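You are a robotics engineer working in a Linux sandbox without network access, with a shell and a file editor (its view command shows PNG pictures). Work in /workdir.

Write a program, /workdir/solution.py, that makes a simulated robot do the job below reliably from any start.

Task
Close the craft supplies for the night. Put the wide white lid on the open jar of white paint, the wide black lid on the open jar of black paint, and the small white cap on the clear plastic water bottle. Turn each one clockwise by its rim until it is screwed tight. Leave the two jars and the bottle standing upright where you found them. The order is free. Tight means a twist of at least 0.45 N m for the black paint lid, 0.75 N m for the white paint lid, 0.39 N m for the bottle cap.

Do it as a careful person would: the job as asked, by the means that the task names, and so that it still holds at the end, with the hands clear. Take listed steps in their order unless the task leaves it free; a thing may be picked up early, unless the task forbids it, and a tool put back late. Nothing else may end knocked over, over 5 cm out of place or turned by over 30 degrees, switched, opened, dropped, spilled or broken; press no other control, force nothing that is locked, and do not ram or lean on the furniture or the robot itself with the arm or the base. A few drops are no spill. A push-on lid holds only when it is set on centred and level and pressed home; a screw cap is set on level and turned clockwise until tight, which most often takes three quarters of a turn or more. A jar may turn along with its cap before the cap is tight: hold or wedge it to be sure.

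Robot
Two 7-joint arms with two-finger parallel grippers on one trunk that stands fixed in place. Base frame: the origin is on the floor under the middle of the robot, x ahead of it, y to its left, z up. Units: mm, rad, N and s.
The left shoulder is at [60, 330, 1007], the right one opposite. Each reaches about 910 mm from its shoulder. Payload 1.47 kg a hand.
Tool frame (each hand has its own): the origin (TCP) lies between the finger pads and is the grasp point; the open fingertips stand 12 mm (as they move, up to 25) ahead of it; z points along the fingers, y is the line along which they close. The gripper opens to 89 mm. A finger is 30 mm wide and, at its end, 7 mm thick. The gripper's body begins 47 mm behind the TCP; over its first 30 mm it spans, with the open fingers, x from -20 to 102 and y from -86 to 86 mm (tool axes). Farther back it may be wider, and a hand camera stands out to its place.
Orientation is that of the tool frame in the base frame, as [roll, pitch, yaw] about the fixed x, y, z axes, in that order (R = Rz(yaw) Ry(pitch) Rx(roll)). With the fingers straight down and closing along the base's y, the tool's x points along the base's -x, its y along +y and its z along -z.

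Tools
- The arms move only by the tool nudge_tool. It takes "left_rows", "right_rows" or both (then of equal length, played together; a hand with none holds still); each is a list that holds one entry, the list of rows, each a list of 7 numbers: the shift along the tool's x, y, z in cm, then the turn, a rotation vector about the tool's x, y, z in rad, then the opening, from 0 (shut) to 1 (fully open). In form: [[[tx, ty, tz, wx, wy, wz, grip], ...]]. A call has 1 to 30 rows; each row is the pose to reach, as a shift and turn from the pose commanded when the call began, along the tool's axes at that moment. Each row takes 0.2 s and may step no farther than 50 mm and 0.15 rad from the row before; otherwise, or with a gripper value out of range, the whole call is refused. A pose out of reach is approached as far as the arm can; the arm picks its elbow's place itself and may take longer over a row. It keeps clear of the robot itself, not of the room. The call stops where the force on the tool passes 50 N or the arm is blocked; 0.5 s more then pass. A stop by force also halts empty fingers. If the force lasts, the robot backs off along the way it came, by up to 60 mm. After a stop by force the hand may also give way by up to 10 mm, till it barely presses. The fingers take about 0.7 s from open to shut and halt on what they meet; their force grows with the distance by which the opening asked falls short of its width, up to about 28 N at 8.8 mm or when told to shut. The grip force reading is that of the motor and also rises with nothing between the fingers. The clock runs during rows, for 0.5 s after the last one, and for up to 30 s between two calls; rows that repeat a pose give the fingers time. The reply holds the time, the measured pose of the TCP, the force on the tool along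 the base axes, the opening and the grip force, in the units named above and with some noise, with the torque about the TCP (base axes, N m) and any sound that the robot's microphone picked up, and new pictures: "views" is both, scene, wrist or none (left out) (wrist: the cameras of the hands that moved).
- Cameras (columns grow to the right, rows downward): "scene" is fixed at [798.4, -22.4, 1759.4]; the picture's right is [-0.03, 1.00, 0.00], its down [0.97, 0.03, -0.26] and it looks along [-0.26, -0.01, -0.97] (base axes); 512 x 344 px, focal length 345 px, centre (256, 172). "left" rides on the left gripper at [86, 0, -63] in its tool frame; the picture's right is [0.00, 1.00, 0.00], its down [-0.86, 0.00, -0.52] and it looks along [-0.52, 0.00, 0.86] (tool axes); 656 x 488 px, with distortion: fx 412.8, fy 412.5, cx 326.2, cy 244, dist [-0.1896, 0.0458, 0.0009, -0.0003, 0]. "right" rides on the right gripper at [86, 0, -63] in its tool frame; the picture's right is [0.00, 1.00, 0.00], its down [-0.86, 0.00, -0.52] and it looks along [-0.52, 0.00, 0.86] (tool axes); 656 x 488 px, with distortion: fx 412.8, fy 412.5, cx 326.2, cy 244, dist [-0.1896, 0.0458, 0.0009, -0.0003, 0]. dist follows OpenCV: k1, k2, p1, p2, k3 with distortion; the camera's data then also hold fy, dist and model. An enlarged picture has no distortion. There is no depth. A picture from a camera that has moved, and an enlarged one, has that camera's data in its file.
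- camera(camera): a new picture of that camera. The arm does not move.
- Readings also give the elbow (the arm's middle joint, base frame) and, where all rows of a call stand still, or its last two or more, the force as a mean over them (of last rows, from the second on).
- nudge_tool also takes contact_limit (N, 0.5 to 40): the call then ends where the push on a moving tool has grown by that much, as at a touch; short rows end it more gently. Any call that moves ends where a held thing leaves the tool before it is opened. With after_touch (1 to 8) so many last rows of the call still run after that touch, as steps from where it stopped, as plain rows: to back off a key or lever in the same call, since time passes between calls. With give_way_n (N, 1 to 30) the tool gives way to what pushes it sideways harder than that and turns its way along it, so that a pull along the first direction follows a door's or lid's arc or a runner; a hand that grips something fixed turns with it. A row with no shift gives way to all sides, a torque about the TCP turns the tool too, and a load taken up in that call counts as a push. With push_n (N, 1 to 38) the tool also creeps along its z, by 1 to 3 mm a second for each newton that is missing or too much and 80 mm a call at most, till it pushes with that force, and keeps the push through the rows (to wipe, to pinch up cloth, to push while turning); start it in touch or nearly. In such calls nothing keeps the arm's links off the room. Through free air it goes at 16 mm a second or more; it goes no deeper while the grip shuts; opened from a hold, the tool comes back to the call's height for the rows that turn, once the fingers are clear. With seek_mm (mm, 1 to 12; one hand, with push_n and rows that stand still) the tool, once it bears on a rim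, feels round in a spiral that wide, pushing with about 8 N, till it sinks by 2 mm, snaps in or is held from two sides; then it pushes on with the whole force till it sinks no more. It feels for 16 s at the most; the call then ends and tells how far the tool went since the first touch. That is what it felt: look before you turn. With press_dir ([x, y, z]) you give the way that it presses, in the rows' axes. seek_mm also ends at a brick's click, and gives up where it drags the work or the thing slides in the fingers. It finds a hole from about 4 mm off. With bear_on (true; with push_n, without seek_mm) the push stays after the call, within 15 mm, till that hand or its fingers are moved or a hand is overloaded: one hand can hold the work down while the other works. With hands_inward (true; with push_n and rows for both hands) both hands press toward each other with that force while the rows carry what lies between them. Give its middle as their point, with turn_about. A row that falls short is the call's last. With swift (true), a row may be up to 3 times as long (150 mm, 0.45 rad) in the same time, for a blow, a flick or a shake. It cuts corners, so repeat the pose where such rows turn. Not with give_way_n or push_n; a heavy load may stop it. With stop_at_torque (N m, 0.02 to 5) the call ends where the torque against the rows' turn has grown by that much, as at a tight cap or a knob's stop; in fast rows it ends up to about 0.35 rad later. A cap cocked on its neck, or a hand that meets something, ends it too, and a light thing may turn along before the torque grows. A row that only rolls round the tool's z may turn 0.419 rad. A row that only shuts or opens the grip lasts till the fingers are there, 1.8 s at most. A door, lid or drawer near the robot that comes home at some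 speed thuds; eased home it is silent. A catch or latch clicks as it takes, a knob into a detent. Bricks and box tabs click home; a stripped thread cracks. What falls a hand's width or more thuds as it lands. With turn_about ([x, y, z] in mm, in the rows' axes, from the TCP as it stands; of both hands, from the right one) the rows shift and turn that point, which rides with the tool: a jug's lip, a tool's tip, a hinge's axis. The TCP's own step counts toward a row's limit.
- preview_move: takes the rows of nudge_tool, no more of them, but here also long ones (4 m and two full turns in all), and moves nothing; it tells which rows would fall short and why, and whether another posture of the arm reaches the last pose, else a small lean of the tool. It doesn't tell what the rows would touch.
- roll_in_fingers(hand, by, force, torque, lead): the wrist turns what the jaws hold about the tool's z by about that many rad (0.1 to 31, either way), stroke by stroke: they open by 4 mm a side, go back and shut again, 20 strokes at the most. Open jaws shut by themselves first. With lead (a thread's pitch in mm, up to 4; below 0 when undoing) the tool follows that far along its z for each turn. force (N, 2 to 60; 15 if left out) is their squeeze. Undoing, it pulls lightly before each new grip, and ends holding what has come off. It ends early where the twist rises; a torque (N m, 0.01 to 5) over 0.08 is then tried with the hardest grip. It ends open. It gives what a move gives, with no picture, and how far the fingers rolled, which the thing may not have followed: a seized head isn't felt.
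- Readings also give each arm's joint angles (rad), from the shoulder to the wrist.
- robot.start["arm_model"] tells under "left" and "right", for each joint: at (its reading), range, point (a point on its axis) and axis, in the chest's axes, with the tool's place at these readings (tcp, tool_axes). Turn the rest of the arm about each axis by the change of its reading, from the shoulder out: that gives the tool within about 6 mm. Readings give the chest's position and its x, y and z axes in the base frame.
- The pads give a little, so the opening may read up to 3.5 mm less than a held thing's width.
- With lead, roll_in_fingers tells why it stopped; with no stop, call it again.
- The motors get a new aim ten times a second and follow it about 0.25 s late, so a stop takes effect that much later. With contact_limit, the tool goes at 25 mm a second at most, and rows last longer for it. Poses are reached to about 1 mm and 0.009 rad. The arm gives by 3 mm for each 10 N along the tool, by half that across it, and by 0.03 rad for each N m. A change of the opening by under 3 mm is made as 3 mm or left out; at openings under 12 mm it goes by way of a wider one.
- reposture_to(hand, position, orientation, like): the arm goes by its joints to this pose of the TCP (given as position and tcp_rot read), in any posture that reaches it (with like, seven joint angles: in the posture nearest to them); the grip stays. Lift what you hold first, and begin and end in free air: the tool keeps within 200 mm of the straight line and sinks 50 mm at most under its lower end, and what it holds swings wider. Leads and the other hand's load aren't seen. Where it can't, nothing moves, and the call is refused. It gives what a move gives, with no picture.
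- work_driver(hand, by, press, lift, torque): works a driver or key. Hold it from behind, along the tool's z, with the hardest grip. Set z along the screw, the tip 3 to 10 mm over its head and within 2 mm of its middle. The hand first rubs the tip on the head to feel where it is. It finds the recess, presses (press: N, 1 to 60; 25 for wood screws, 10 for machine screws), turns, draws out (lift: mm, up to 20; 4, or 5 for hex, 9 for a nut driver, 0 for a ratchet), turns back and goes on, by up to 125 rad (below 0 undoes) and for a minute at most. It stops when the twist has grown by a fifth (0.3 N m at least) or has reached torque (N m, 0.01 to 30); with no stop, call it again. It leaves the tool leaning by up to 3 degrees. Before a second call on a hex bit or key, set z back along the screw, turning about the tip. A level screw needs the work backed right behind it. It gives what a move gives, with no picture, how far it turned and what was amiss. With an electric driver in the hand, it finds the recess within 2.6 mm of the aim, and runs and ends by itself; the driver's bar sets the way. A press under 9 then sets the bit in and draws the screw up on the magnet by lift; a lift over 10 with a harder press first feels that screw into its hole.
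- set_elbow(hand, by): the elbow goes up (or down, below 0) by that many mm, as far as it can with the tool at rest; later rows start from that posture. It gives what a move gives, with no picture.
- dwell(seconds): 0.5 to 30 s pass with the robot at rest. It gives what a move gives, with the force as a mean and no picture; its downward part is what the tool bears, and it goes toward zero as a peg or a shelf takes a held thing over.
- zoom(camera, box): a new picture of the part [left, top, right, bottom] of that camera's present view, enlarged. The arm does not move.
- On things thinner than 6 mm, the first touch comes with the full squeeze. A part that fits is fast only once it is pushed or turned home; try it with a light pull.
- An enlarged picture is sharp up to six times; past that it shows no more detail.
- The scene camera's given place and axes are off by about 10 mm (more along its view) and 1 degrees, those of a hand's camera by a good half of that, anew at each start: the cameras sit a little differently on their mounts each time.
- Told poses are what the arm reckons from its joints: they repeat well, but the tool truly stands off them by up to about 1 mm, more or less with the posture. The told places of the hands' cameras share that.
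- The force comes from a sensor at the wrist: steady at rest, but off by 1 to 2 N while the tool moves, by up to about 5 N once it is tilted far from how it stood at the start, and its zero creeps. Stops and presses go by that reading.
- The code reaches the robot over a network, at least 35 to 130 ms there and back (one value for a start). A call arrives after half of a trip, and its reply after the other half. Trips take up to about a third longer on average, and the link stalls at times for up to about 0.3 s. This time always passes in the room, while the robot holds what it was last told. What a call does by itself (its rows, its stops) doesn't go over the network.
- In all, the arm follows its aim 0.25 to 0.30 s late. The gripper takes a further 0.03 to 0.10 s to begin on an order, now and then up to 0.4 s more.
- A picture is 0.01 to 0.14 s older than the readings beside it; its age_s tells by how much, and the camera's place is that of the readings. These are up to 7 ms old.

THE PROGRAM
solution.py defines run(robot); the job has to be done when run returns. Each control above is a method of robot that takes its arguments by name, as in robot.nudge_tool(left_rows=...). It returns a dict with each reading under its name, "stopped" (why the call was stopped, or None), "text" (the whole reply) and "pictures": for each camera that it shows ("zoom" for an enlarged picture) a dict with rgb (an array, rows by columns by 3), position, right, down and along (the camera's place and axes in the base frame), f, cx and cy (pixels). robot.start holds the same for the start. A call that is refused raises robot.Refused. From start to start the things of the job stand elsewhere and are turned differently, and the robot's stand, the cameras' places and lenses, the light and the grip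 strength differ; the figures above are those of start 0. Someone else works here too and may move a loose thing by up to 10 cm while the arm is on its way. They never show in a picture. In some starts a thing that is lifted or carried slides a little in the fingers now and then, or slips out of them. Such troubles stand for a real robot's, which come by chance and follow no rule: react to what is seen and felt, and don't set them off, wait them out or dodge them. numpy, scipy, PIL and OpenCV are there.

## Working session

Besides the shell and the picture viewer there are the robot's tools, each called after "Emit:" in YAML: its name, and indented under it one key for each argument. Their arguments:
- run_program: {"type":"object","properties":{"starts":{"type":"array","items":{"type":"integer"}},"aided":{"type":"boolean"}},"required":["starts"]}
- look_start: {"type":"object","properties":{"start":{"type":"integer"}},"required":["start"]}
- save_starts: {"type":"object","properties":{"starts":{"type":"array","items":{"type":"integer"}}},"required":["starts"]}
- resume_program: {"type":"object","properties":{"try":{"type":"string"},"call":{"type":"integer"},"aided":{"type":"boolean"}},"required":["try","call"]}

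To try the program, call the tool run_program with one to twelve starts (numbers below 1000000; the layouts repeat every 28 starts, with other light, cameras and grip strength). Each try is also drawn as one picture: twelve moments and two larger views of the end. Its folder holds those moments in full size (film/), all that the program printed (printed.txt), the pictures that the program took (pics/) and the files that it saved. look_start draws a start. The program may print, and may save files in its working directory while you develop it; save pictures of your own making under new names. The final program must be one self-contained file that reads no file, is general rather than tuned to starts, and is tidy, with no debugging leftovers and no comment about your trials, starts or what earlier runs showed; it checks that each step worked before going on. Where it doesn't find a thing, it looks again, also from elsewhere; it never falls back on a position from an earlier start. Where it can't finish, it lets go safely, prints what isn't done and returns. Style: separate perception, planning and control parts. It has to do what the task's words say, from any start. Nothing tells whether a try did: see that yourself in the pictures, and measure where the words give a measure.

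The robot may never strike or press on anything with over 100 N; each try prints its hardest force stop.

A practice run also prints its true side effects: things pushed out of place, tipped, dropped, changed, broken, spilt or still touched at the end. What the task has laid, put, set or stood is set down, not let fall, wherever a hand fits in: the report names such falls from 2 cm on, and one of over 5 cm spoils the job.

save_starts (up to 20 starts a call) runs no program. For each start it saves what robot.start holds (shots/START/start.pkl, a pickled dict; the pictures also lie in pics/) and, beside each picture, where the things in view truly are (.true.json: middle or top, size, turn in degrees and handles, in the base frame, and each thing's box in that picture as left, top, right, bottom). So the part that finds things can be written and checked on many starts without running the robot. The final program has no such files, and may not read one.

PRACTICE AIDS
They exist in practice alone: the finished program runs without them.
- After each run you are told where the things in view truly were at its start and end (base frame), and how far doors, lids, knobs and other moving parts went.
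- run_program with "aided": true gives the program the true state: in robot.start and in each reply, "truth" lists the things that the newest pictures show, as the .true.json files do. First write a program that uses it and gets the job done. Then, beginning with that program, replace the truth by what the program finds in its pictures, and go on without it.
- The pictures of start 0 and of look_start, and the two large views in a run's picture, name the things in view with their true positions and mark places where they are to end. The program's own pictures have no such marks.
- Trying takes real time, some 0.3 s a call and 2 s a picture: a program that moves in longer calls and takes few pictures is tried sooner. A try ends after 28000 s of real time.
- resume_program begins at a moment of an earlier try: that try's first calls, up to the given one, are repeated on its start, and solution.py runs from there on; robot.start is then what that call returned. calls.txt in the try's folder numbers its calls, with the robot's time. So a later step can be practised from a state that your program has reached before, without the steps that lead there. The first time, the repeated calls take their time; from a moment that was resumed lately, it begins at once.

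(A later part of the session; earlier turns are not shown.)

```bash
cd /workdir && ls -la . src dev tmp | head -100 && cat build.sh && wc -l src/*.py && cat src/00_head.py src/10_view.py
```

```text
.:
total 128
drwxr-xr-x  9 agent agent  4096 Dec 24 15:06 .
drwxr-xr-x 22 root  root   4096 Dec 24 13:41 ..
-rwxr-xr-x  1 agent agent   417 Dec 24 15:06 build.sh
drwxr-xr-x  2 agent agent  4096 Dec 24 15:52 dev
-rw-r--r--  1 agent agent   509 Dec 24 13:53 list.py
-rw-r--r--  1 agent agent   766 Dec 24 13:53 mont.py
drwxr-xr-x  2 agent agent  4096 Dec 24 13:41 pics
drwxr-xr-x 48 agent agent  4096 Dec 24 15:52 runs
drwxr-xr-x 42 agent agent  4096 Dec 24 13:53 shots
-rw-r--r--  1 agent agent 77875 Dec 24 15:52 solution.py
drwxr-xr-x  2 agent agent  4096 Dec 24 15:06 src
drwxr-xr-x  3 agent agent  4096 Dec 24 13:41 start0
drwxr-xr-x  3 agent agent  4096 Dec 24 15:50 tmp

dev:
total 76
drwxr-xr-x 2 agent agent 4096 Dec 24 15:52 .
drwxr-xr-x 9 agent agent 4096 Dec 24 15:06 ..
-rw-r--r-- 1 agent agent 3567 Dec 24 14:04 base.py
-rw-r--r-- 1 agent agent 1571 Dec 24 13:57 cam.py
-rw-r--r-- 1 agent agent 1298 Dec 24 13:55 e1.py
-rw-r--r-- 1 agent agent 1782 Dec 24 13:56 e2.py
-rw-r--r-- 1 agent agent 1334 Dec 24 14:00 e3.py
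-rw-r--r-- 1 agent agent 1707 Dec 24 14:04 e4.py
-rw-r--r-- 1 agent agent 3664 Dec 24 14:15 e5.py
-rw-r--r-- 1 agent agent  901 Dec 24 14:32 e6.py
-rw-r--r-- 1 agent agent 2532 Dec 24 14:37 e7.py
-rw-r--r-- 1 agent agent  661 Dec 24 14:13 fake.py
-rw-r--r-- 1 agent agent 6684 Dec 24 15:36 hook.py
-rw-r--r-- 1 agent agent 1349 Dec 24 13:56 kin.py
-rw-r--r-- 1 agent agent  725 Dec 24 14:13 layouts.py
-rw-r--r-- 1 agent agent  476 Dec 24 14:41 load.py
-rw-r--r-- 1 agent agent 1392 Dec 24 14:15 util.py
-rw-r--r-- 1 agent agent 1297 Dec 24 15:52 x1.py

src:
total 96
drwxr-xr-x 2 agent agent  4096 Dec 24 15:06 .
drwxr-xr-x 9 agent agent  4096 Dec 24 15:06 ..
-rw-r--r-- 1 agent agent  4249 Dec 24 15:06 00_head.py
-rw-r--r-- 1 agent agent  9334 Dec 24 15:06 10_view.py
-rw-r--r-- 1 agent agent 13610 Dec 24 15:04 20_things.py
-rw-r--r-- 1 agent agent  2696 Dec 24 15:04 25_eyes.py
-rw-r--r-- 1 agent agent 21146 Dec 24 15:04 30_plan.py
-rw-r--r-- 1 agent agent  3799 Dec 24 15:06 40_ctrl.py
-rw-r--r-- 1 agent agent 10404 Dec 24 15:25 50_skills.py
-rw-r--r-- 1 agent agent  4646 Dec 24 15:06 60_job.py

tmp:
total 9280
drwxr-xr-x 3 agent agent    4096 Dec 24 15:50 .
drwxr-xr-x 9 agent agent    4096 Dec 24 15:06 ..
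-rw-r--r-- 1 agent agent    3017 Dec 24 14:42 c1.py
-rw-r--r-- 1 agent agent    1540 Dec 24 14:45 c2.py
-rw-r--r-- 1 agent agent    2107 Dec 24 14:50 c3.py
-rw-r--r-- 1 agent agent    1969 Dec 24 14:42 cal.pk
-rw-r--r-- 1 agent agent    2149 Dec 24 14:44 cal2.pk
-rw-r--r-- 1 agent agent    2412 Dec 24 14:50 cal3.pk
-rw-r--r-- 1 agent agent    4218 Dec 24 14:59 cal4.pk
-rw-r--r-- 1 agent agent     768 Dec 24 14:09 f1.py
-rw-r--r-- 1 agent agent     766 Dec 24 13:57 g1.py
-rw-r--r-- 1 agent agent     366 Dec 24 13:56 k1.py
-rw-r--r-- 1 agent agent    1524 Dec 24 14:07 k2.py
-rw-r--r-- 1 agent agent     535 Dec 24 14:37 k3.py
-rw-r--r-- 1 agent agent 2079950 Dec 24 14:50 m.png
-rw-r--r-- 1 agent agent 2096361 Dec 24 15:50 m1.png
-rw-r--r-- 1 agent agent 5209859 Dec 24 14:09 m2.png
-rw-r--r-- 1 agent agent    2020 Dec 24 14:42 o1.py
-rw-r--r-- 1 agent agent    1342 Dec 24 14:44 o2.py
-rw-r--r-- 1 agent agent    1080 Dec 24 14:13 p1.py
-rw-r--r-- 1 agent agent    1588 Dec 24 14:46 s1.py
-rw-r--r-- 1 agent agent    1877 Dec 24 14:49 s2.py
-rw-r--r-- 1 agent agent    1979 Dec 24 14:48 s3.py
-rw-r--r-- 1 agent agent    2132 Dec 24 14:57 s4.py
-rw-r--r-- 1 agent agent    1382 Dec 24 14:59 s5.py
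drwxr-xr-x 2 agent agent    4096 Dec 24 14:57 src_ctx2
-rw-r--r-- 1 agent agent     971 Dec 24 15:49 sum.py
-rw-r--r-- 1 agent agent     876 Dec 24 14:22 v1.py
-rw-r--r-- 1 agent agent     377 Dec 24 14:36 v2.py
-rw-r--r-- 1 agent agent     593 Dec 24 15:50 v3.py
#!/bin/bash
# build.sh [dev]: concatenates src/*.py into solution.py
cd /workdir
python3 - "$@" <<'PY'
import glob,sys
parts=[open(f).read().strip('\n') for f in sorted(glob.glob('src/*.py'))]
s='\n\n\n'.join(parts)+'\n'
for extra in sys.argv[1:]: s+=open('dev/%s.py'%('hook' if extra=='dev' else extra)).read()
open('solution.py','w').write(s); compile(s,'solution.py','exec'); print(len(s.splitlines()),'lines')
PY
  140 src/00_head.py
  190 src/10_view.py
  268 src/20_things.py
   52 src/25_eyes.py
  447 src/30_plan.py
   81 src/40_ctrl.py
  215 src/50_skills.py
  108 src/60_job.py
 1501 total
"""Screw the lids onto two paint jars and the cap onto a water bottle.

One hand holds a container on the table from the side while the other sets the
lid on and turns it by its rim, stroke by stroke, up to a measured twist.  A
container that cannot be worked on where it stands is carried to a free spot and
put back afterwards.

Units are mm, rad, N and N m.  A pose is [x, y, z, heading, tilt]: the TCP's
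place, the bearing of the hand's camera side, and how far the fingers point below
the horizontal.  The fingers always close along a level line.
"""
from collections import Counter
from copy import copy
from dataclasses import dataclass, field, replace
from functools import cached_property, partial
from itertools import product

import cv2
import numpy as np
from scipy import ndimage
from scipy.optimize import least_squares
from scipy.spatial.distance import cdist
from scipy.spatial.transform import Rotation

HANDS = ("left", "right")
UP = np.array([0.0, 0.0, 1.0])
FULL_OPENING = 88.8
WORK_AREA = ((230.0, 990.0), (-420.0, 420.0))
USUAL_TABLE_HEIGHT = 760.0
rad = np.radians


class Trouble(Exception):
    """A step did not go as planned."""


# =============================================================================
# The things of the job
# =============================================================================

@dataclass(frozen=True)
class Shape:
    """A round thing; its outline is a stack of (radius, top height) cylinders."""
    outline: tuple

    @property
    def radius(self):
        return self.outline[0][0]

    @property
    def height(self):
        return self.outline[-1][1]


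JAR = Shape(((31.0, 54.0), (27.3, 66.0)))
BOTTLE = Shape(((32.0, 140.0), (24.0, 160.0), (16.0, 188.0)))
LID = Shape(((30.3, 13.0),))
CAP = Shape(((16.0, 16.0),))


@dataclass(frozen=True)
class Job:
    container: str
    lid: str
    twist: float


SHAPES = {"black jar": JAR, "white jar": JAR, "bottle": BOTTLE,
          "black lid": LID, "white lid": LID, "cap": CAP}
JOBS = (Job("black jar", "black lid", 0.45),
        Job("white jar", "white lid", 0.75),
        Job("bottle", "cap", 0.39))
LID_OF = {job.container: job.lid for job in JOBS}


def closed_height(container):
    return SHAPES[container].height + 4.0


# =============================================================================
# Geometry
# =============================================================================

def other(hand):
    return HANDS[1 - HANDS.index(hand)]


def wrap(angle):
    return (angle + np.pi) % (2 * np.pi) - np.pi


def bearing(vector):
    return float(np.arctan2(vector[1], vector[0]))


def unit(vector):
    return vector / np.linalg.norm(vector, axis=-1, keepdims=True)


def axes_of(heading, tilt):
    """The tool's axes as the columns of a matrix; also takes arrays."""
    ch, sh, ct, st = np.cos(heading), np.sin(heading), np.cos(tilt), np.sin(tilt)
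    x = np.stack([ch * st, sh * st, ct + 0 * ch], -1)
    z = np.stack([ch * ct, sh * ct, -st + 0 * ch], -1)
    return np.stack([x, np.cross(z, x), z], -1)


def pose_at(point, in_tool, heading, tilt):
    """The pose that brings a point of the tool frame to a point of the room."""
    return np.r_[np.asarray(point) - axes_of(heading, tilt) @ in_tool, heading, tilt]


def shifted(pose, shift):
    return pose + np.r_[shift, 0.0, 0.0]


def backed(pose, distance):
    return shifted(pose, -distance * axes_of(*pose[3:])[:, 2])


def swung(pose, centre, angle):
    """The pose turned about the upright line through centre."""
    turn = Rotation.from_rotvec(angle * UP).as_matrix()[:2, :2]
    return np.r_[centre[:2] + turn @ (pose[:2] - centre[:2]), pose[2], pose[3] + angle, pose[4]]


def densify(waypoints, step=30.0, turn=0.12):
    """Poses in small steps along straight legs, without the first waypoint."""
    legs = []
    for a, b in zip(waypoints[:-1], waypoints[1:]):
        count = max(np.linalg.norm((b - a)[:3]) / step, np.linalg.norm((b - a)[3:]) / turn, 1)
        legs.append(np.linspace(a, b, int(np.ceil(count)) + 1)[1:])
    return np.vstack(legs)


def fingertip(opening):
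    """How far the fingertips stand ahead of the TCP: they move on an arc."""
    return float(np.sqrt(51.4 ** 2 - (opening / 2 - 10.3) ** 2) - 26.5)


# =============================================================================
# Perception: pictures and cameras
# =============================================================================

class View:
    """A picture with its camera.

    A camera's error is its shift and turn in its own axes, the shift of the
    picture's centre, and the part by which the focal length is longer than told.
    """

    def __init__(self, picture, error=np.zeros(9)):
        self.rgb = np.asarray(picture["rgb"], np.float32)
        self.grey = self.rgb.mean(2)
        axes = np.array([picture["right"], picture["down"], picture["along"]], float).T
        self.told = (np.array(picture["position"], float), Rotation.from_matrix(axes).as_matrix(),
                     np.array([picture["cx"], picture["cy"]]) - 0.5,
                     np.array([picture["f"], picture.get("fy") or picture["f"]]))
        self.lens = np.zeros(5) if picture.get("dist") is None else np.array(picture["dist"], float)
        self.size = np.array(self.grey.shape[::-1])
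        self.correct(error)

    def correct(self, error):
        position, axes, centre, focal = self.told
        self.position = position + axes @ error[:3]
        self.axes = axes @ Rotation.from_rotvec(error[3:6]).as_matrix()
        self.centre, self.focal = centre + error[6:8], focal * (1 + error[8])
        return self

    def project(self, points):
        """Pixels of points; those far outside the field of view land outside the picture."""
        local = (points - self.position) @ self.axes
        x, y = np.moveaxis(local[..., :2] / np.maximum(local[..., 2:], 1e-3), -1, 0)
        k1, k2, p1, p2, k3 = self.lens
        r2 = np.minimum(x * x + y * y, 2.0)
        scale = 1 + r2 * (k1 + r2 * (k2 + r2 * k3))
        bent = np.stack([x * scale + 2 * p1 * x * y + p2 * (r2 + 2 * x * x),
                         y * scale + 2 * p2 * x * y + p1 * (r2 + 2 * y * y)], -1)
        return np.clip(bent * self.focal + self.centre, -9999, 9999)

    def point_at(self, pixel, z):
        """The point at a height that a pixel shows; for pictures without distortion."""
        ray = self.axes @ np.r_[(pixel - self.centre) / self.focal, 1.0]
        return self.position + ray * (z - self.position[2]) / ray[2]

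    def shows(self, points, border=3):
        pixels = self.project(points)
        return ((pixels > border) & (pixels < self.size - border)).all(-1)

    def normals(self, points, tangents):
        """Directions in the picture that cross the edges, from their left to their right."""
        along = unit(self.project(points + 0.1 * tangents) - self.project(points) + 1e-9)
        return np.stack([-along[:, 1], along[:, 0]], -1)

    def grain(self, point):
        """Millimetres per pixel at a point."""
        return float((point - self.position) @ self.axes[:, 2] / self.focal[0])

    @cached_property
    def white(self):
        """The colour of the bare table: the commonest among the bright ones."""
        return np.median(self.rgb[self.grey >= 0.85 * np.percentile(self.grey[self.grey > 0], 85)], 0)

    @cached_property
    def edges(self):
        """Vectors toward the bright side of sharp edges, up to 1 long; soft shading gives none."""
        fine, coarse = gradient(blurred(self.grey, 0.9)), gradient(blurred(self.grey, 3.0))
        slope = np.linalg.norm(fine, axis=2) + 1e-6
        sharp = np.maximum(slope - np.linalg.norm(coarse, axis=2), 0)
        return fine * (np.log1p(sharp / 0.7) / 4 / slope)[..., None]


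def sample(image, pixels):
    """Values between the pixels, for a table of places; zero outside the picture."""
    return cv2.remap(image, pixels.astype(np.float32), None, cv2.INTER_LINEAR)


def blurred(image, sigma):
    return cv2.GaussianBlur(image, (0, 0), sigma)


def gradient(image):
    return np.dstack([cv2.Sobel(image, cv2.CV_32F, *order, scale=1 / 8) for order in ((1, 0), (0, 1))])


def table_grid(z, step):
    """Points all over the work area; rows run along x and columns along y."""
    xs, ys = (np.arange(low, high, step) for low, high in WORK_AREA)
    return np.stack(np.broadcast_arrays(xs[:, None], ys, z), -1)


def zoom_boxes(view, table):
    """Parts of the scene picture that cover the work area at about a millimetre per pixel."""
    pixels = view.project(table_grid(table, 20.0)).reshape(-1, 2)
    low, high = np.maximum(pixels.min(0), 0), np.minimum(pixels.max(0), view.size)
    size = np.minimum(view.size * 1.15 * view.focal[0] / (view.position[2] - table), high - low)
    counts = np.ceil((high - low - 8) / (size - 8)).astype(int)
    corners = product(*(np.linspace(*limits) for limits in zip(low, high - size, counts)))
    return [[*map(float, corner), *map(float, corner + size)] for corner in corners]


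def overhead_picture(views, table):
    """What a camera at the same place would see looking straight down, a pixel to the millimetre."""
    grid, position = table_grid(table, 1.0), views[0].position
    total, weights = 0.0, 1e-9
    for view in views:
        pixels = view.project(grid)
        weight = np.clip(np.minimum(pixels, view.size - 1 - pixels).min(-1), 0, 16).astype(np.float32)
        total, weights = total + weight[..., None] * sample(view.rgb, pixels), weights + weight
    return {"rgb": total / weights[..., None], "position": position, "right": (0, 1, 0), "down": (1, 0, 0),
            "along": (0, 0, -1), "f": position[2] - table,
            "cx": position[1] - grid[0, 0, 1] + 0.5, "cy": position[0] - grid[0, 0, 0] + 0.5}


# =============================================================================
# Perception: where the cameras truly sit
# =============================================================================

# Straight stretches of a finger's outline as its camera sees it, from the pad's middle at the tip.
FINGER_OUTLINE = (((15.75, 7.05, -15), (15.75, 7.05, -5)), ((14.36, 5.9, -0.8), (14.36, 3.6, -0.8)),
                  ((10, 0.2, -1), (-10, 0.2, -1)), ((-15, 0.2, -6), (-15, 0.2, -24)))
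HAND_CAMERA_SPREAD = np.r_[4.0, 4.0, 8.0, [rad(0.55)] * 3, 7.0, 7.0, 0.01]
SCENE_CAMERA_SPREAD = np.r_[8.0, 8.0, 18.0, [rad(1.0)] * 3, 15.0, 15.0, 0.01]


@dataclass(frozen=True)
class Calibration:
    """A camera's error as far as it is known.  The columns of doubt span what is still open."""
    error: np.ndarray
    doubt: np.ndarray

    @classmethod
    def unknown(cls, spread):
        return cls(np.zeros(9), np.diag(spread))


def brightest_of(views):
    """The last view with each pixel at its brightest, which leaves only the fingers dark."""
    merged = copy(views[-1])
    merged.grey = np.max([view.grey for view in views], 0)
    return merged


def finger_edges(opening):
    """Points on the fingers' outline in the tool frame, and tangents that have the finger at their left."""
    corners = np.array(FINGER_OUTLINE) + [0.0, opening / 2, fingertip(opening)]
    points = np.concatenate([np.linspace(a, b, 10) for a, b in corners])
    tangents = np.repeat(unit(corners[:, 1] - corners[:, 0]), 10, 0)
    mirror = np.array([1.0, -1.0, 1.0])
    return np.vstack([points, points * mirror]), np.vstack([tangents, -tangents * mirror])


def rising_edges(grey, pixels, normals, reach):
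    """How far along each normal the picture turns from dark to bright, and how sharply."""
    steps = np.linspace(-reach, reach, 4 * reach + 1)
    slopes = np.gradient(sample(grey, pixels[:, None] + steps[:, None] * normals[:, None]), steps, axis=1)
    peak, near = slopes.max(1), np.abs(steps - steps[slopes.argmax(1)][:, None]) < 2.1
    weights = np.maximum(slopes - 0.6 * peak[:, None], 0) * near
    return (weights @ steps) / (weights.sum(1) + 1e-9), peak


def calibrate_on_fingers(shots):
    """A hand camera's calibration from (view, tool frame, opening) shots of its own fingers."""
    spread = np.r_[HAND_CAMERA_SPREAD, 0.3, [0.6] * len(shots)]

    def outlines(guess):
        error = guess * spread
        for (view, (tcp, tool), opening), play in zip(shots, error[10:]):
            points, tangents = finger_edges(opening + play)
            yield view.correct(error[:9]), points @ tool.T + tcp, tangents @ tool.T

    def misses(guess):
        pixels = np.vstack([view.project(points) for view, points, _ in outlines(guess)])
        return (((pixels - found) * normals).sum(1) + guess[9] * spread[9])[clear]

    guess = np.zeros(len(spread))
    for reach in (48, 36, 24, 12, 6, 3, 3):
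        rows = []
        for view, points, tangents in outlines(guess):
            pixels, normals = view.project(points), view.normals(points, tangents)
            offsets, sharpness = rising_edges(blurred(view.grey, max(0.7, reach / 12)), pixels, normals, reach)
            rows.append((pixels + offsets[:, None] * normals, normals,
                         (sharpness > 0.4 * np.percentile(sharpness, 70)) & view.shows(points)))
        found, normals, clear = map(np.concatenate, zip(*rows))
        fit = least_squares(lambda x: np.r_[misses(x) / max(0.5, reach / 10), x], guess, loss="soft_l1")
        guess = fit.x
    if (np.abs(misses(guess)) < 0.8).sum() < 0.6 * len(clear):
        return Calibration.unknown(HAND_CAMERA_SPREAD)
    covariance = np.linalg.inv(fit.jac.T @ fit.jac)[:9, :9]
    return Calibration((guess * spread)[:9], spread[:9, None] * np.linalg.cholesky(covariance))
```

```bash
cd /workdir && cat src/20_things.py src/25_eyes.py
```

```text
# =============================================================================
# Perception: the things of the job
# =============================================================================

@dataclass(frozen=True)
class Ring:
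    """A level circle that shows as an edge.  Tone: 1 brighter inside, -1 darker, 0 either."""
    radius: float
    height: float
    tone: int
    behind: bool = True


@dataclass(frozen=True)
class Looks:
    """The edges of a thing: rings, the plainest first, and walls as (radius, bottom, top, tone).

    A fit that scores less than least has not found the thing.
    """
    least: float
    rings: tuple
    walls: tuple = ()

    def raised(self, by):
        return Looks(self.least, tuple(replace(ring, height=ring.height + by) for ring in self.rings),
                     tuple((radius, low + by, high + by, tone) for radius, low, high, tone in self.walls))

    def edges_from(self, eye):
        """Points, tangents and tones of the edges that show to an eye, in the thing's own frame."""
        facing, distance = bearing(eye), np.hypot(*eye[:2])
        rows = []
        for ring in self.rings:
            for angle in np.linspace(0, 2 * np.pi, 64, endpoint=False):
                out = np.array([np.cos(angle), np.sin(angle), 0])
                if ring.behind or distance * np.cos(angle - facing) > ring.radius:
                    rows.append((ring.radius * out + ring.height * UP, np.cross(UP, out), ring.tone))
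        for (radius, low, high, tone), side in product(self.walls, (1, -1)):
            if distance > 2 * radius:
                angle = facing + side * np.arccos(radius / distance)
                out = np.array([np.cos(angle), np.sin(angle), 0])
                rows += [(radius * out + z * UP, side * UP, tone) for z in np.arange(low, high, 3.0)]
        return tuple(map(np.array, zip(*rows)))


def lid_looks(least, shape, top_radius, tone):
    return Looks(least, (Ring(top_radius, shape.height - 0.3, tone), Ring(shape.radius, 0.0, min(tone, 0), False)),
                 ((shape.radius, 2.0, shape.height, min(tone, 0)),))


JAR_RIM = (Ring(25.0, 65.7, -1), Ring(27.2, 65.7, 1))
LOOKS = {"black jar": Looks(0.34, JAR_RIM), "white jar": Looks(0.27, JAR_RIM),
         "bottle": Looks(0.24, (Ring(30.9, 104.8, -1), Ring(30.0, 1.0, -1, False))),
         "black lid": lid_looks(0.34, LID, 30.0, -1), "white lid": lid_looks(0.23, LID, 29.85, 1),
         "cap": lid_looks(0.23, CAP, 15.45, 1)}
LOOKS_IN_HAND = {LID: lid_looks(0.15, LID, 29.9, 0), CAP: lid_looks(0.15, CAP, 15.45, 0)}


def fit_scores(view, looks, feet, axes=np.eye(3)):
    """How well the picture's edges agree with the thing at each of some places close together."""
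    middle = feet.mean(0)
    points, tangents, tones = looks.edges_from((view.position - middle) @ axes)
    points = points @ axes.T
    inward = -view.normals(middle + points, tangents @ axes.T).astype(np.float32)
    edges = sample(view.edges, view.project(feet[:, None] + points))
    across = (edges * inward).sum(-1)
    agreement = np.maximum(np.where(tones == 0, np.abs(across), tones * across), 0)
    return (agreement ** 3 / ((edges ** 2).sum(-1) + 1e-9)).mean(1)


def lattice(centre, directions, reach, step):
    """Points round a centre, along some directions."""
    line = step * np.arange(-np.ceil(reach / step), np.ceil(reach / step) + 1)
    return centre + np.array(list(product(line, repeat=len(directions)))) @ np.array(directions)


def fit_place(view, looks, guess, reach, directions=np.eye(3)[:2], axes=np.eye(3)):
    """The best foot within reach of a guess, along the given directions, and its score."""
    step = 1.4 * view.grain(guess + looks.rings[0].height * UP)
    patch = min(reach, 12.0)
    centres = lattice(guess, directions, reach - patch, 2 * patch)
    tried = [lattice(centre, directions, patch, step) for centre in centres]
    scores = np.concatenate([fit_scores(view, looks, feet, axes) for feet in tried])
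    best = np.vstack(tried)[scores.argmax()]
    for step in (step / 3, step / 9):
        feet = lattice(best, directions, 3 * step, step)
        scores = fit_scores(view, looks, feet, axes)
        best = feet[scores.argmax()]
    return best, float(scores.max())


def fit_near(view, looks, guess, reach):
    """The foot of a thing close to a guess, or None.  Its size in the picture helps to tell its distance."""
    top = looks.rings[0].height * UP
    ray = unit(guess + top - view.position)
    rough = max((fit_place(view, looks, guess + depth * ray, reach) for depth in (-3, 0, 3)), key=lambda fit: fit[1])
    ray = unit(rough[0] + top - view.position)
    across = unit(np.cross(ray, view.axes[:, 1]))
    foot, score = fit_place(view, looks, rough[0], 1.0, [across, np.cross(ray, across), 5 * ray])
    if score < looks.least * (0.7 + np.linalg.norm(foot - guess) / 30):
        return None
    return foot + 0.3 * ray * (guess[2] - foot[2]) / ray[2]


def fit_held(view, frame, grip):
    """The grip as a lid truly sits in it, slid along the pads and pitched between them, or None."""
    (tcp, tool), looks, fits = frame, LOOKS_IN_HAND[grip.shape], []
    for pitch in rad(np.arange(-15, 15.1, 1.0)):
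        axes = tool @ axes_of(0.0, grip.tilt + pitch).T
        up = grip.height * axes[:, 2]
        foot, score = fit_place(view, looks, tcp + tool @ grip.point - up, 9.0, tool.T[[0, 2]], axes)
        fits.append((score - 0.1 * abs(pitch), grip.tilt + pitch, tuple((foot + up - tcp) @ tool)))
    score, tilt, point = max(fits)
    return replace(grip, tilt=tilt, point=point) if score > looks.least else None


def ring_candidates(view, rings, table, count=8):
    """In an overhead view, the feet where most of some rings of one height shows, the best first."""
    height = rings[0].height
    offsets = np.dstack(np.mgrid[-70:71, -70:71][::-1])
    distance = np.linalg.norm(offsets, axis=2) + 1e-6
    kernel = 0.0
    for ring in rings:
        band = np.exp(-(distance - ring.radius / view.grain((table + height) * UP)) ** 2 / 2)
        kernel -= ring.tone * offsets * (band / band.sum() / distance)[..., None]
    edges = view.edges / np.maximum(np.linalg.norm(view.edges, axis=2, keepdims=True), 0.3)
    scores = sum(cv2.filter2D(edges[..., i], -1, kernel[..., i]) for i in (0, 1))
    peaks = np.argwhere((scores == cv2.dilate(scores, np.ones((21, 21)))) & (scores > 0.48))
    peaks = peaks[np.argsort(-scores[tuple(peaks.T)])[:count]]
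    return [view.point_at(peak[::-1], table + height) - height * UP for peak in peaks]


def patch_colours(view, centre, inner, outer):
    """The colours on a level ring-shaped patch, as parts of the bare table's."""
    angles, radii = np.meshgrid(np.linspace(0, 2 * np.pi, 40, endpoint=False), np.linspace(inner, outer, 6))
    points = centre + radii[..., None] * np.stack([np.cos(angles), np.sin(angles), 0 * angles], -1)
    return sample(view.rgb, view.project(points)).reshape(-1, 3) / view.white


def has_colours_of(name, view, centre):
    """Whether the inside of a ring is shaded as that thing's."""
    radius = LOOKS[name].rings[0].radius
    inside = patch_colours(view, centre, 0.15 * radius, 0.8 * radius)
    low, middle, high = np.percentile(inside.mean(1), [10, 50, 90])
    rim, wall = (np.median(patch_colours(view, centre, *band)) for band in ((25.8, 26.4), (21.0, 23.5)))
    tint = patch_colours(view, centre, 0.55 * radius, 0.9 * radius)
    blue = np.median((tint[:, 2] - tint[:, 0]) / (tint.mean(1) + 0.05))
    plain_white = low > 0.72 and high - low < 0.12 and -0.1 < blue < 0.03
    return {"black jar": 0.02 < low < 0.22 and rim > 0.55,
            "white jar": low > 0.3 and rim - wall > 0.1 and blue < 0.03,
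            "bottle": middle > 0.45 and blue > 0.03,
            "black lid": 0.02 < low and high < 0.6 and rim < 0.6 and high - low < 0.25 and abs(blue) < 0.045,
            "white lid": plain_white, "cap": plain_white}[name]


def face_of(name, closed):
    """The thing whose looks are seen from above, and how high it sits: a closed jar shows its lid."""
    if name in closed and SHAPES[name] == JAR:
        return LID_OF[name], closed_height(name) - LID.height
    return name, 0.0


def looks_of(name, closed):
    face, height = face_of(name, closed)
    return LOOKS[face].raised(height)


def find_thing(view, name, closed, table):
    """The foot of a thing in an overhead view, or None."""
    looks = looks_of(name, closed)
    top = looks.rings[0].height
    for foot in ring_candidates(view, [ring for ring in looks.rings if ring.height == top], table):
        if has_colours_of(face_of(name, closed)[0], view, foot + top * UP):
            return fit_place(view, looks, foot, 2.0)[0]
    return None


def align_cameras(sightings, calibrations, table):
    """The cameras' errors and the table's height, from (camera, view, name, foot) sightings of the same things."""
    names = sorted({name for _, _, name, _ in sightings})
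    heights = {name: LOOKS[name].rings[0].height for name in names}
    pixels = [view.project(foot + heights[name] * UP) for _, view, name, foot in sightings]
    first = [np.median([foot[:2] for _, _, seen, foot in sightings if seen == name], 0) for name in names]
    fixed = 9 * len(calibrations) + 1

    def unpack(x):
        errors = {camera: known.error + known.doubt @ part
                  for (camera, known), part in zip(calibrations.items(), x[1:fixed].reshape(-1, 9))}
        return errors, table + 15 * x[0], dict(zip(names, first + 10 * x[fixed:].reshape(-1, 2)))

    def misses(x):
        errors, z, places = unpack(x)
        gaps = [view.correct(errors[camera]).project(np.r_[places[name], z + heights[name]]) - pixel
                for (camera, view, name, _), pixel in zip(sightings, pixels)]
        return np.r_[np.ravel(gaps) / 0.8, x[:fixed]]

    guess = np.zeros(fixed + 2 * len(names))
    for loss in ("soft_l1", "cauchy"):
        guess = least_squares(misses, guess, loss=loss, f_scale=2.5).x
    return unpack(guess)[:2]


# =============================================================================
# Perception: everything else on the table
# =============================================================================

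class Clutter:
    """Whatever is neither bare table nor a thing of the job, taken to be as tall as it is wide."""
    STEP = 2.0
    LEVELS = (16.0, 32.0, 50.0)

    def __init__(self, view, overviews, table, feet):
        def on_table(source, mask):
            return sample(mask.astype(np.float32), source.project(table_grid(table, self.STEP))) > 0.5

        unseen = ndimage.binary_dilation(~on_table(view, view.grey > 0), iterations=5)
        bare = on_table(view, bare_table(view))
        for overview in overviews:
            bare |= unseen & on_table(overview, bare_table(overview))
        outline = np.zeros(bare.shape, np.uint8)
        broad = cv2.morphologyEx(bare.astype(np.uint8), cv2.MORPH_OPEN, np.ones((15, 15)))
        cv2.fillConvexPoly(outline, cv2.convexHull(cv2.findNonZero(broad)), 1)
        past_edge = ndimage.binary_erosion(np.cumsum(outline, 0) > 0, np.ones((7, 1)), border_value=1)
        own = on_table(view, silhouettes(view, feet))
        labels, count = ndimage.label(ndimage.binary_opening(past_edge & ~bare & ~own, np.ones((3, 3))))
        taken = (labels > 0) & (np.bincount(labels.ravel())[labels] > 30)
        widths = ndimage.maximum(2 * self.distances(~taken), labels, np.arange(count + 1))
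        classes = np.searchsorted(self.LEVELS[:-1], np.asarray(widths)[labels] - 8)
        self.ranges = [self.distances(taken & (classes == i)) for i in range(len(self.LEVELS))]
        self.bare = self.distances(taken | (outline == 0))
        self.tallest = self.LEVELS[-1]

    def distances(self, mask):
        return np.minimum(cv2.distanceTransform((~mask).astype(np.uint8), cv2.DIST_L2, 5), 500) * self.STEP

    def cells(self, xy):
        cells = np.rint((xy - np.array(WORK_AREA)[:, 0]) / self.STEP).astype(int)
        return tuple(np.clip(cells, 0, np.array(self.bare.shape) - 1).T)

    def gaps(self, xy, heights):
        """How far points over the table are from the nearest clutter."""
        cells = self.cells(xy)
        return np.min([np.hypot(ranges[cells], np.maximum(heights - min(level, self.tallest), 0))
                       for level, ranges in zip(self.LEVELS, self.ranges)], 0)

    def bare_radius(self, spot):
        return float(self.bare[self.cells(spot[:2])])


def bare_table(view):
    """Where an overhead view shows the table itself, in light or in shade."""
    colours = cv2.GaussianBlur(view.rgb, (0, 0), 1.5) / view.white
    odd = (colours.mean(2) < 0.55) | (np.ptp(colours, axis=2) > 0.1)
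    marked = (odd | (np.linalg.norm(view.edges, axis=2) > 0.33)).astype(np.uint8)
    labels, count = ndimage.label(cv2.morphologyEx(marked, cv2.MORPH_CLOSE, np.ones((7, 7))))
    sizes = np.bincount(labels.ravel(), minlength=count + 1)
    labels, count = ndimage.label((labels == 0) | (sizes[labels] < 70))
    return (labels > 0) & (np.bincount(labels.ravel())[labels] > 2500)


def silhouettes(view, feet):
    """The parts of a view that the things of the job cover, with a border."""
    mask = np.zeros(view.grey.shape, np.uint8)
    angles = np.linspace(0, 2 * np.pi, 24, endpoint=False)
    circle = np.c_[np.cos(angles), np.sin(angles), 0 * angles]
    for name, foot in feet.items():
        points = [foot + (radius + 7) * circle + z * UP for radius, top in SHAPES[name].outline for z in (0, top + 5)]
        cv2.fillConvexPoly(mask, cv2.convexHull(view.project(np.vstack(points)).astype(np.int32)), 1)
    return mask
# =============================================================================
# Perception: taking the pictures
# =============================================================================

class Eyes:
    """Takes pictures, corrects them by what is known of the cameras, and finds the things."""

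    def __init__(self, robot):
        self.robot = robot
        self.table = USUAL_TABLE_HEIGHT
        self.errors = dict.fromkeys(("scene", *HANDS), np.zeros(9))
        self.overviews = []

    def hand_view(self, hand):
        return View(self.robot.camera(camera=hand)["pictures"][hand], self.errors[hand])

    def scene_view(self):
        boxes = zoom_boxes(View(self.robot.start["pictures"]["scene"]), USUAL_TABLE_HEIGHT)
        parts = [View(self.robot.zoom(camera="scene", box=box)["pictures"]["zoom"]) for box in boxes]
        return View(overhead_picture(parts, USUAL_TABLE_HEIGHT), self.errors["scene"])

    def calibrate(self, views, finger_shots):
        """From each hand's views of the table and its shots of its own fingers."""
        calibrations = {hand: calibrate_on_fingers(finger_shots[hand]) for hand in HANDS}
        calibrations["scene"] = Calibration.unknown(SCENE_CAMERA_SPREAD)
        scene = self.scene_view()
        rough = self.things_in(scene, SHAPES, ())
        sightings = [("scene", scene, name, foot) for name, foot in rough.items()]
        for hand in HANDS:
            for view in views[hand]:
                overhead = self.overhead(view.correct(calibrations[hand].error))
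                sightings += [(hand, view, name, fit_place(view, LOOKS[name], foot, 2.0)[0])
                              for name, foot in self.things_in(overhead, rough, ()).items()
                              if np.linalg.norm(foot - rough[name]) < 90]
        if not sightings:
            raise Trouble("none of the things was found")
        self.errors, self.table = align_cameras(sightings, calibrations, self.table)
        self.overviews = [self.overhead(view.correct(self.errors[hand])) for hand in HANDS for view in views[hand]]

    def overhead(self, view):
        return View(overhead_picture([view], self.table))

    def things_in(self, overhead, names, closed):
        feet = {name: find_thing(overhead, name, closed, self.table) for name in names}
        return {name: foot for name, foot in feet.items() if foot is not None}

    def locate(self, hand, name, closed, guess):
        """The foot of a thing that should stand before the hand."""
        foot = fit_near(self.hand_view(hand), looks_of(name, closed), guess, 12.0)
        if foot is None:
            raise Trouble(f"the {name} is not where it was seen")
        return foot
```

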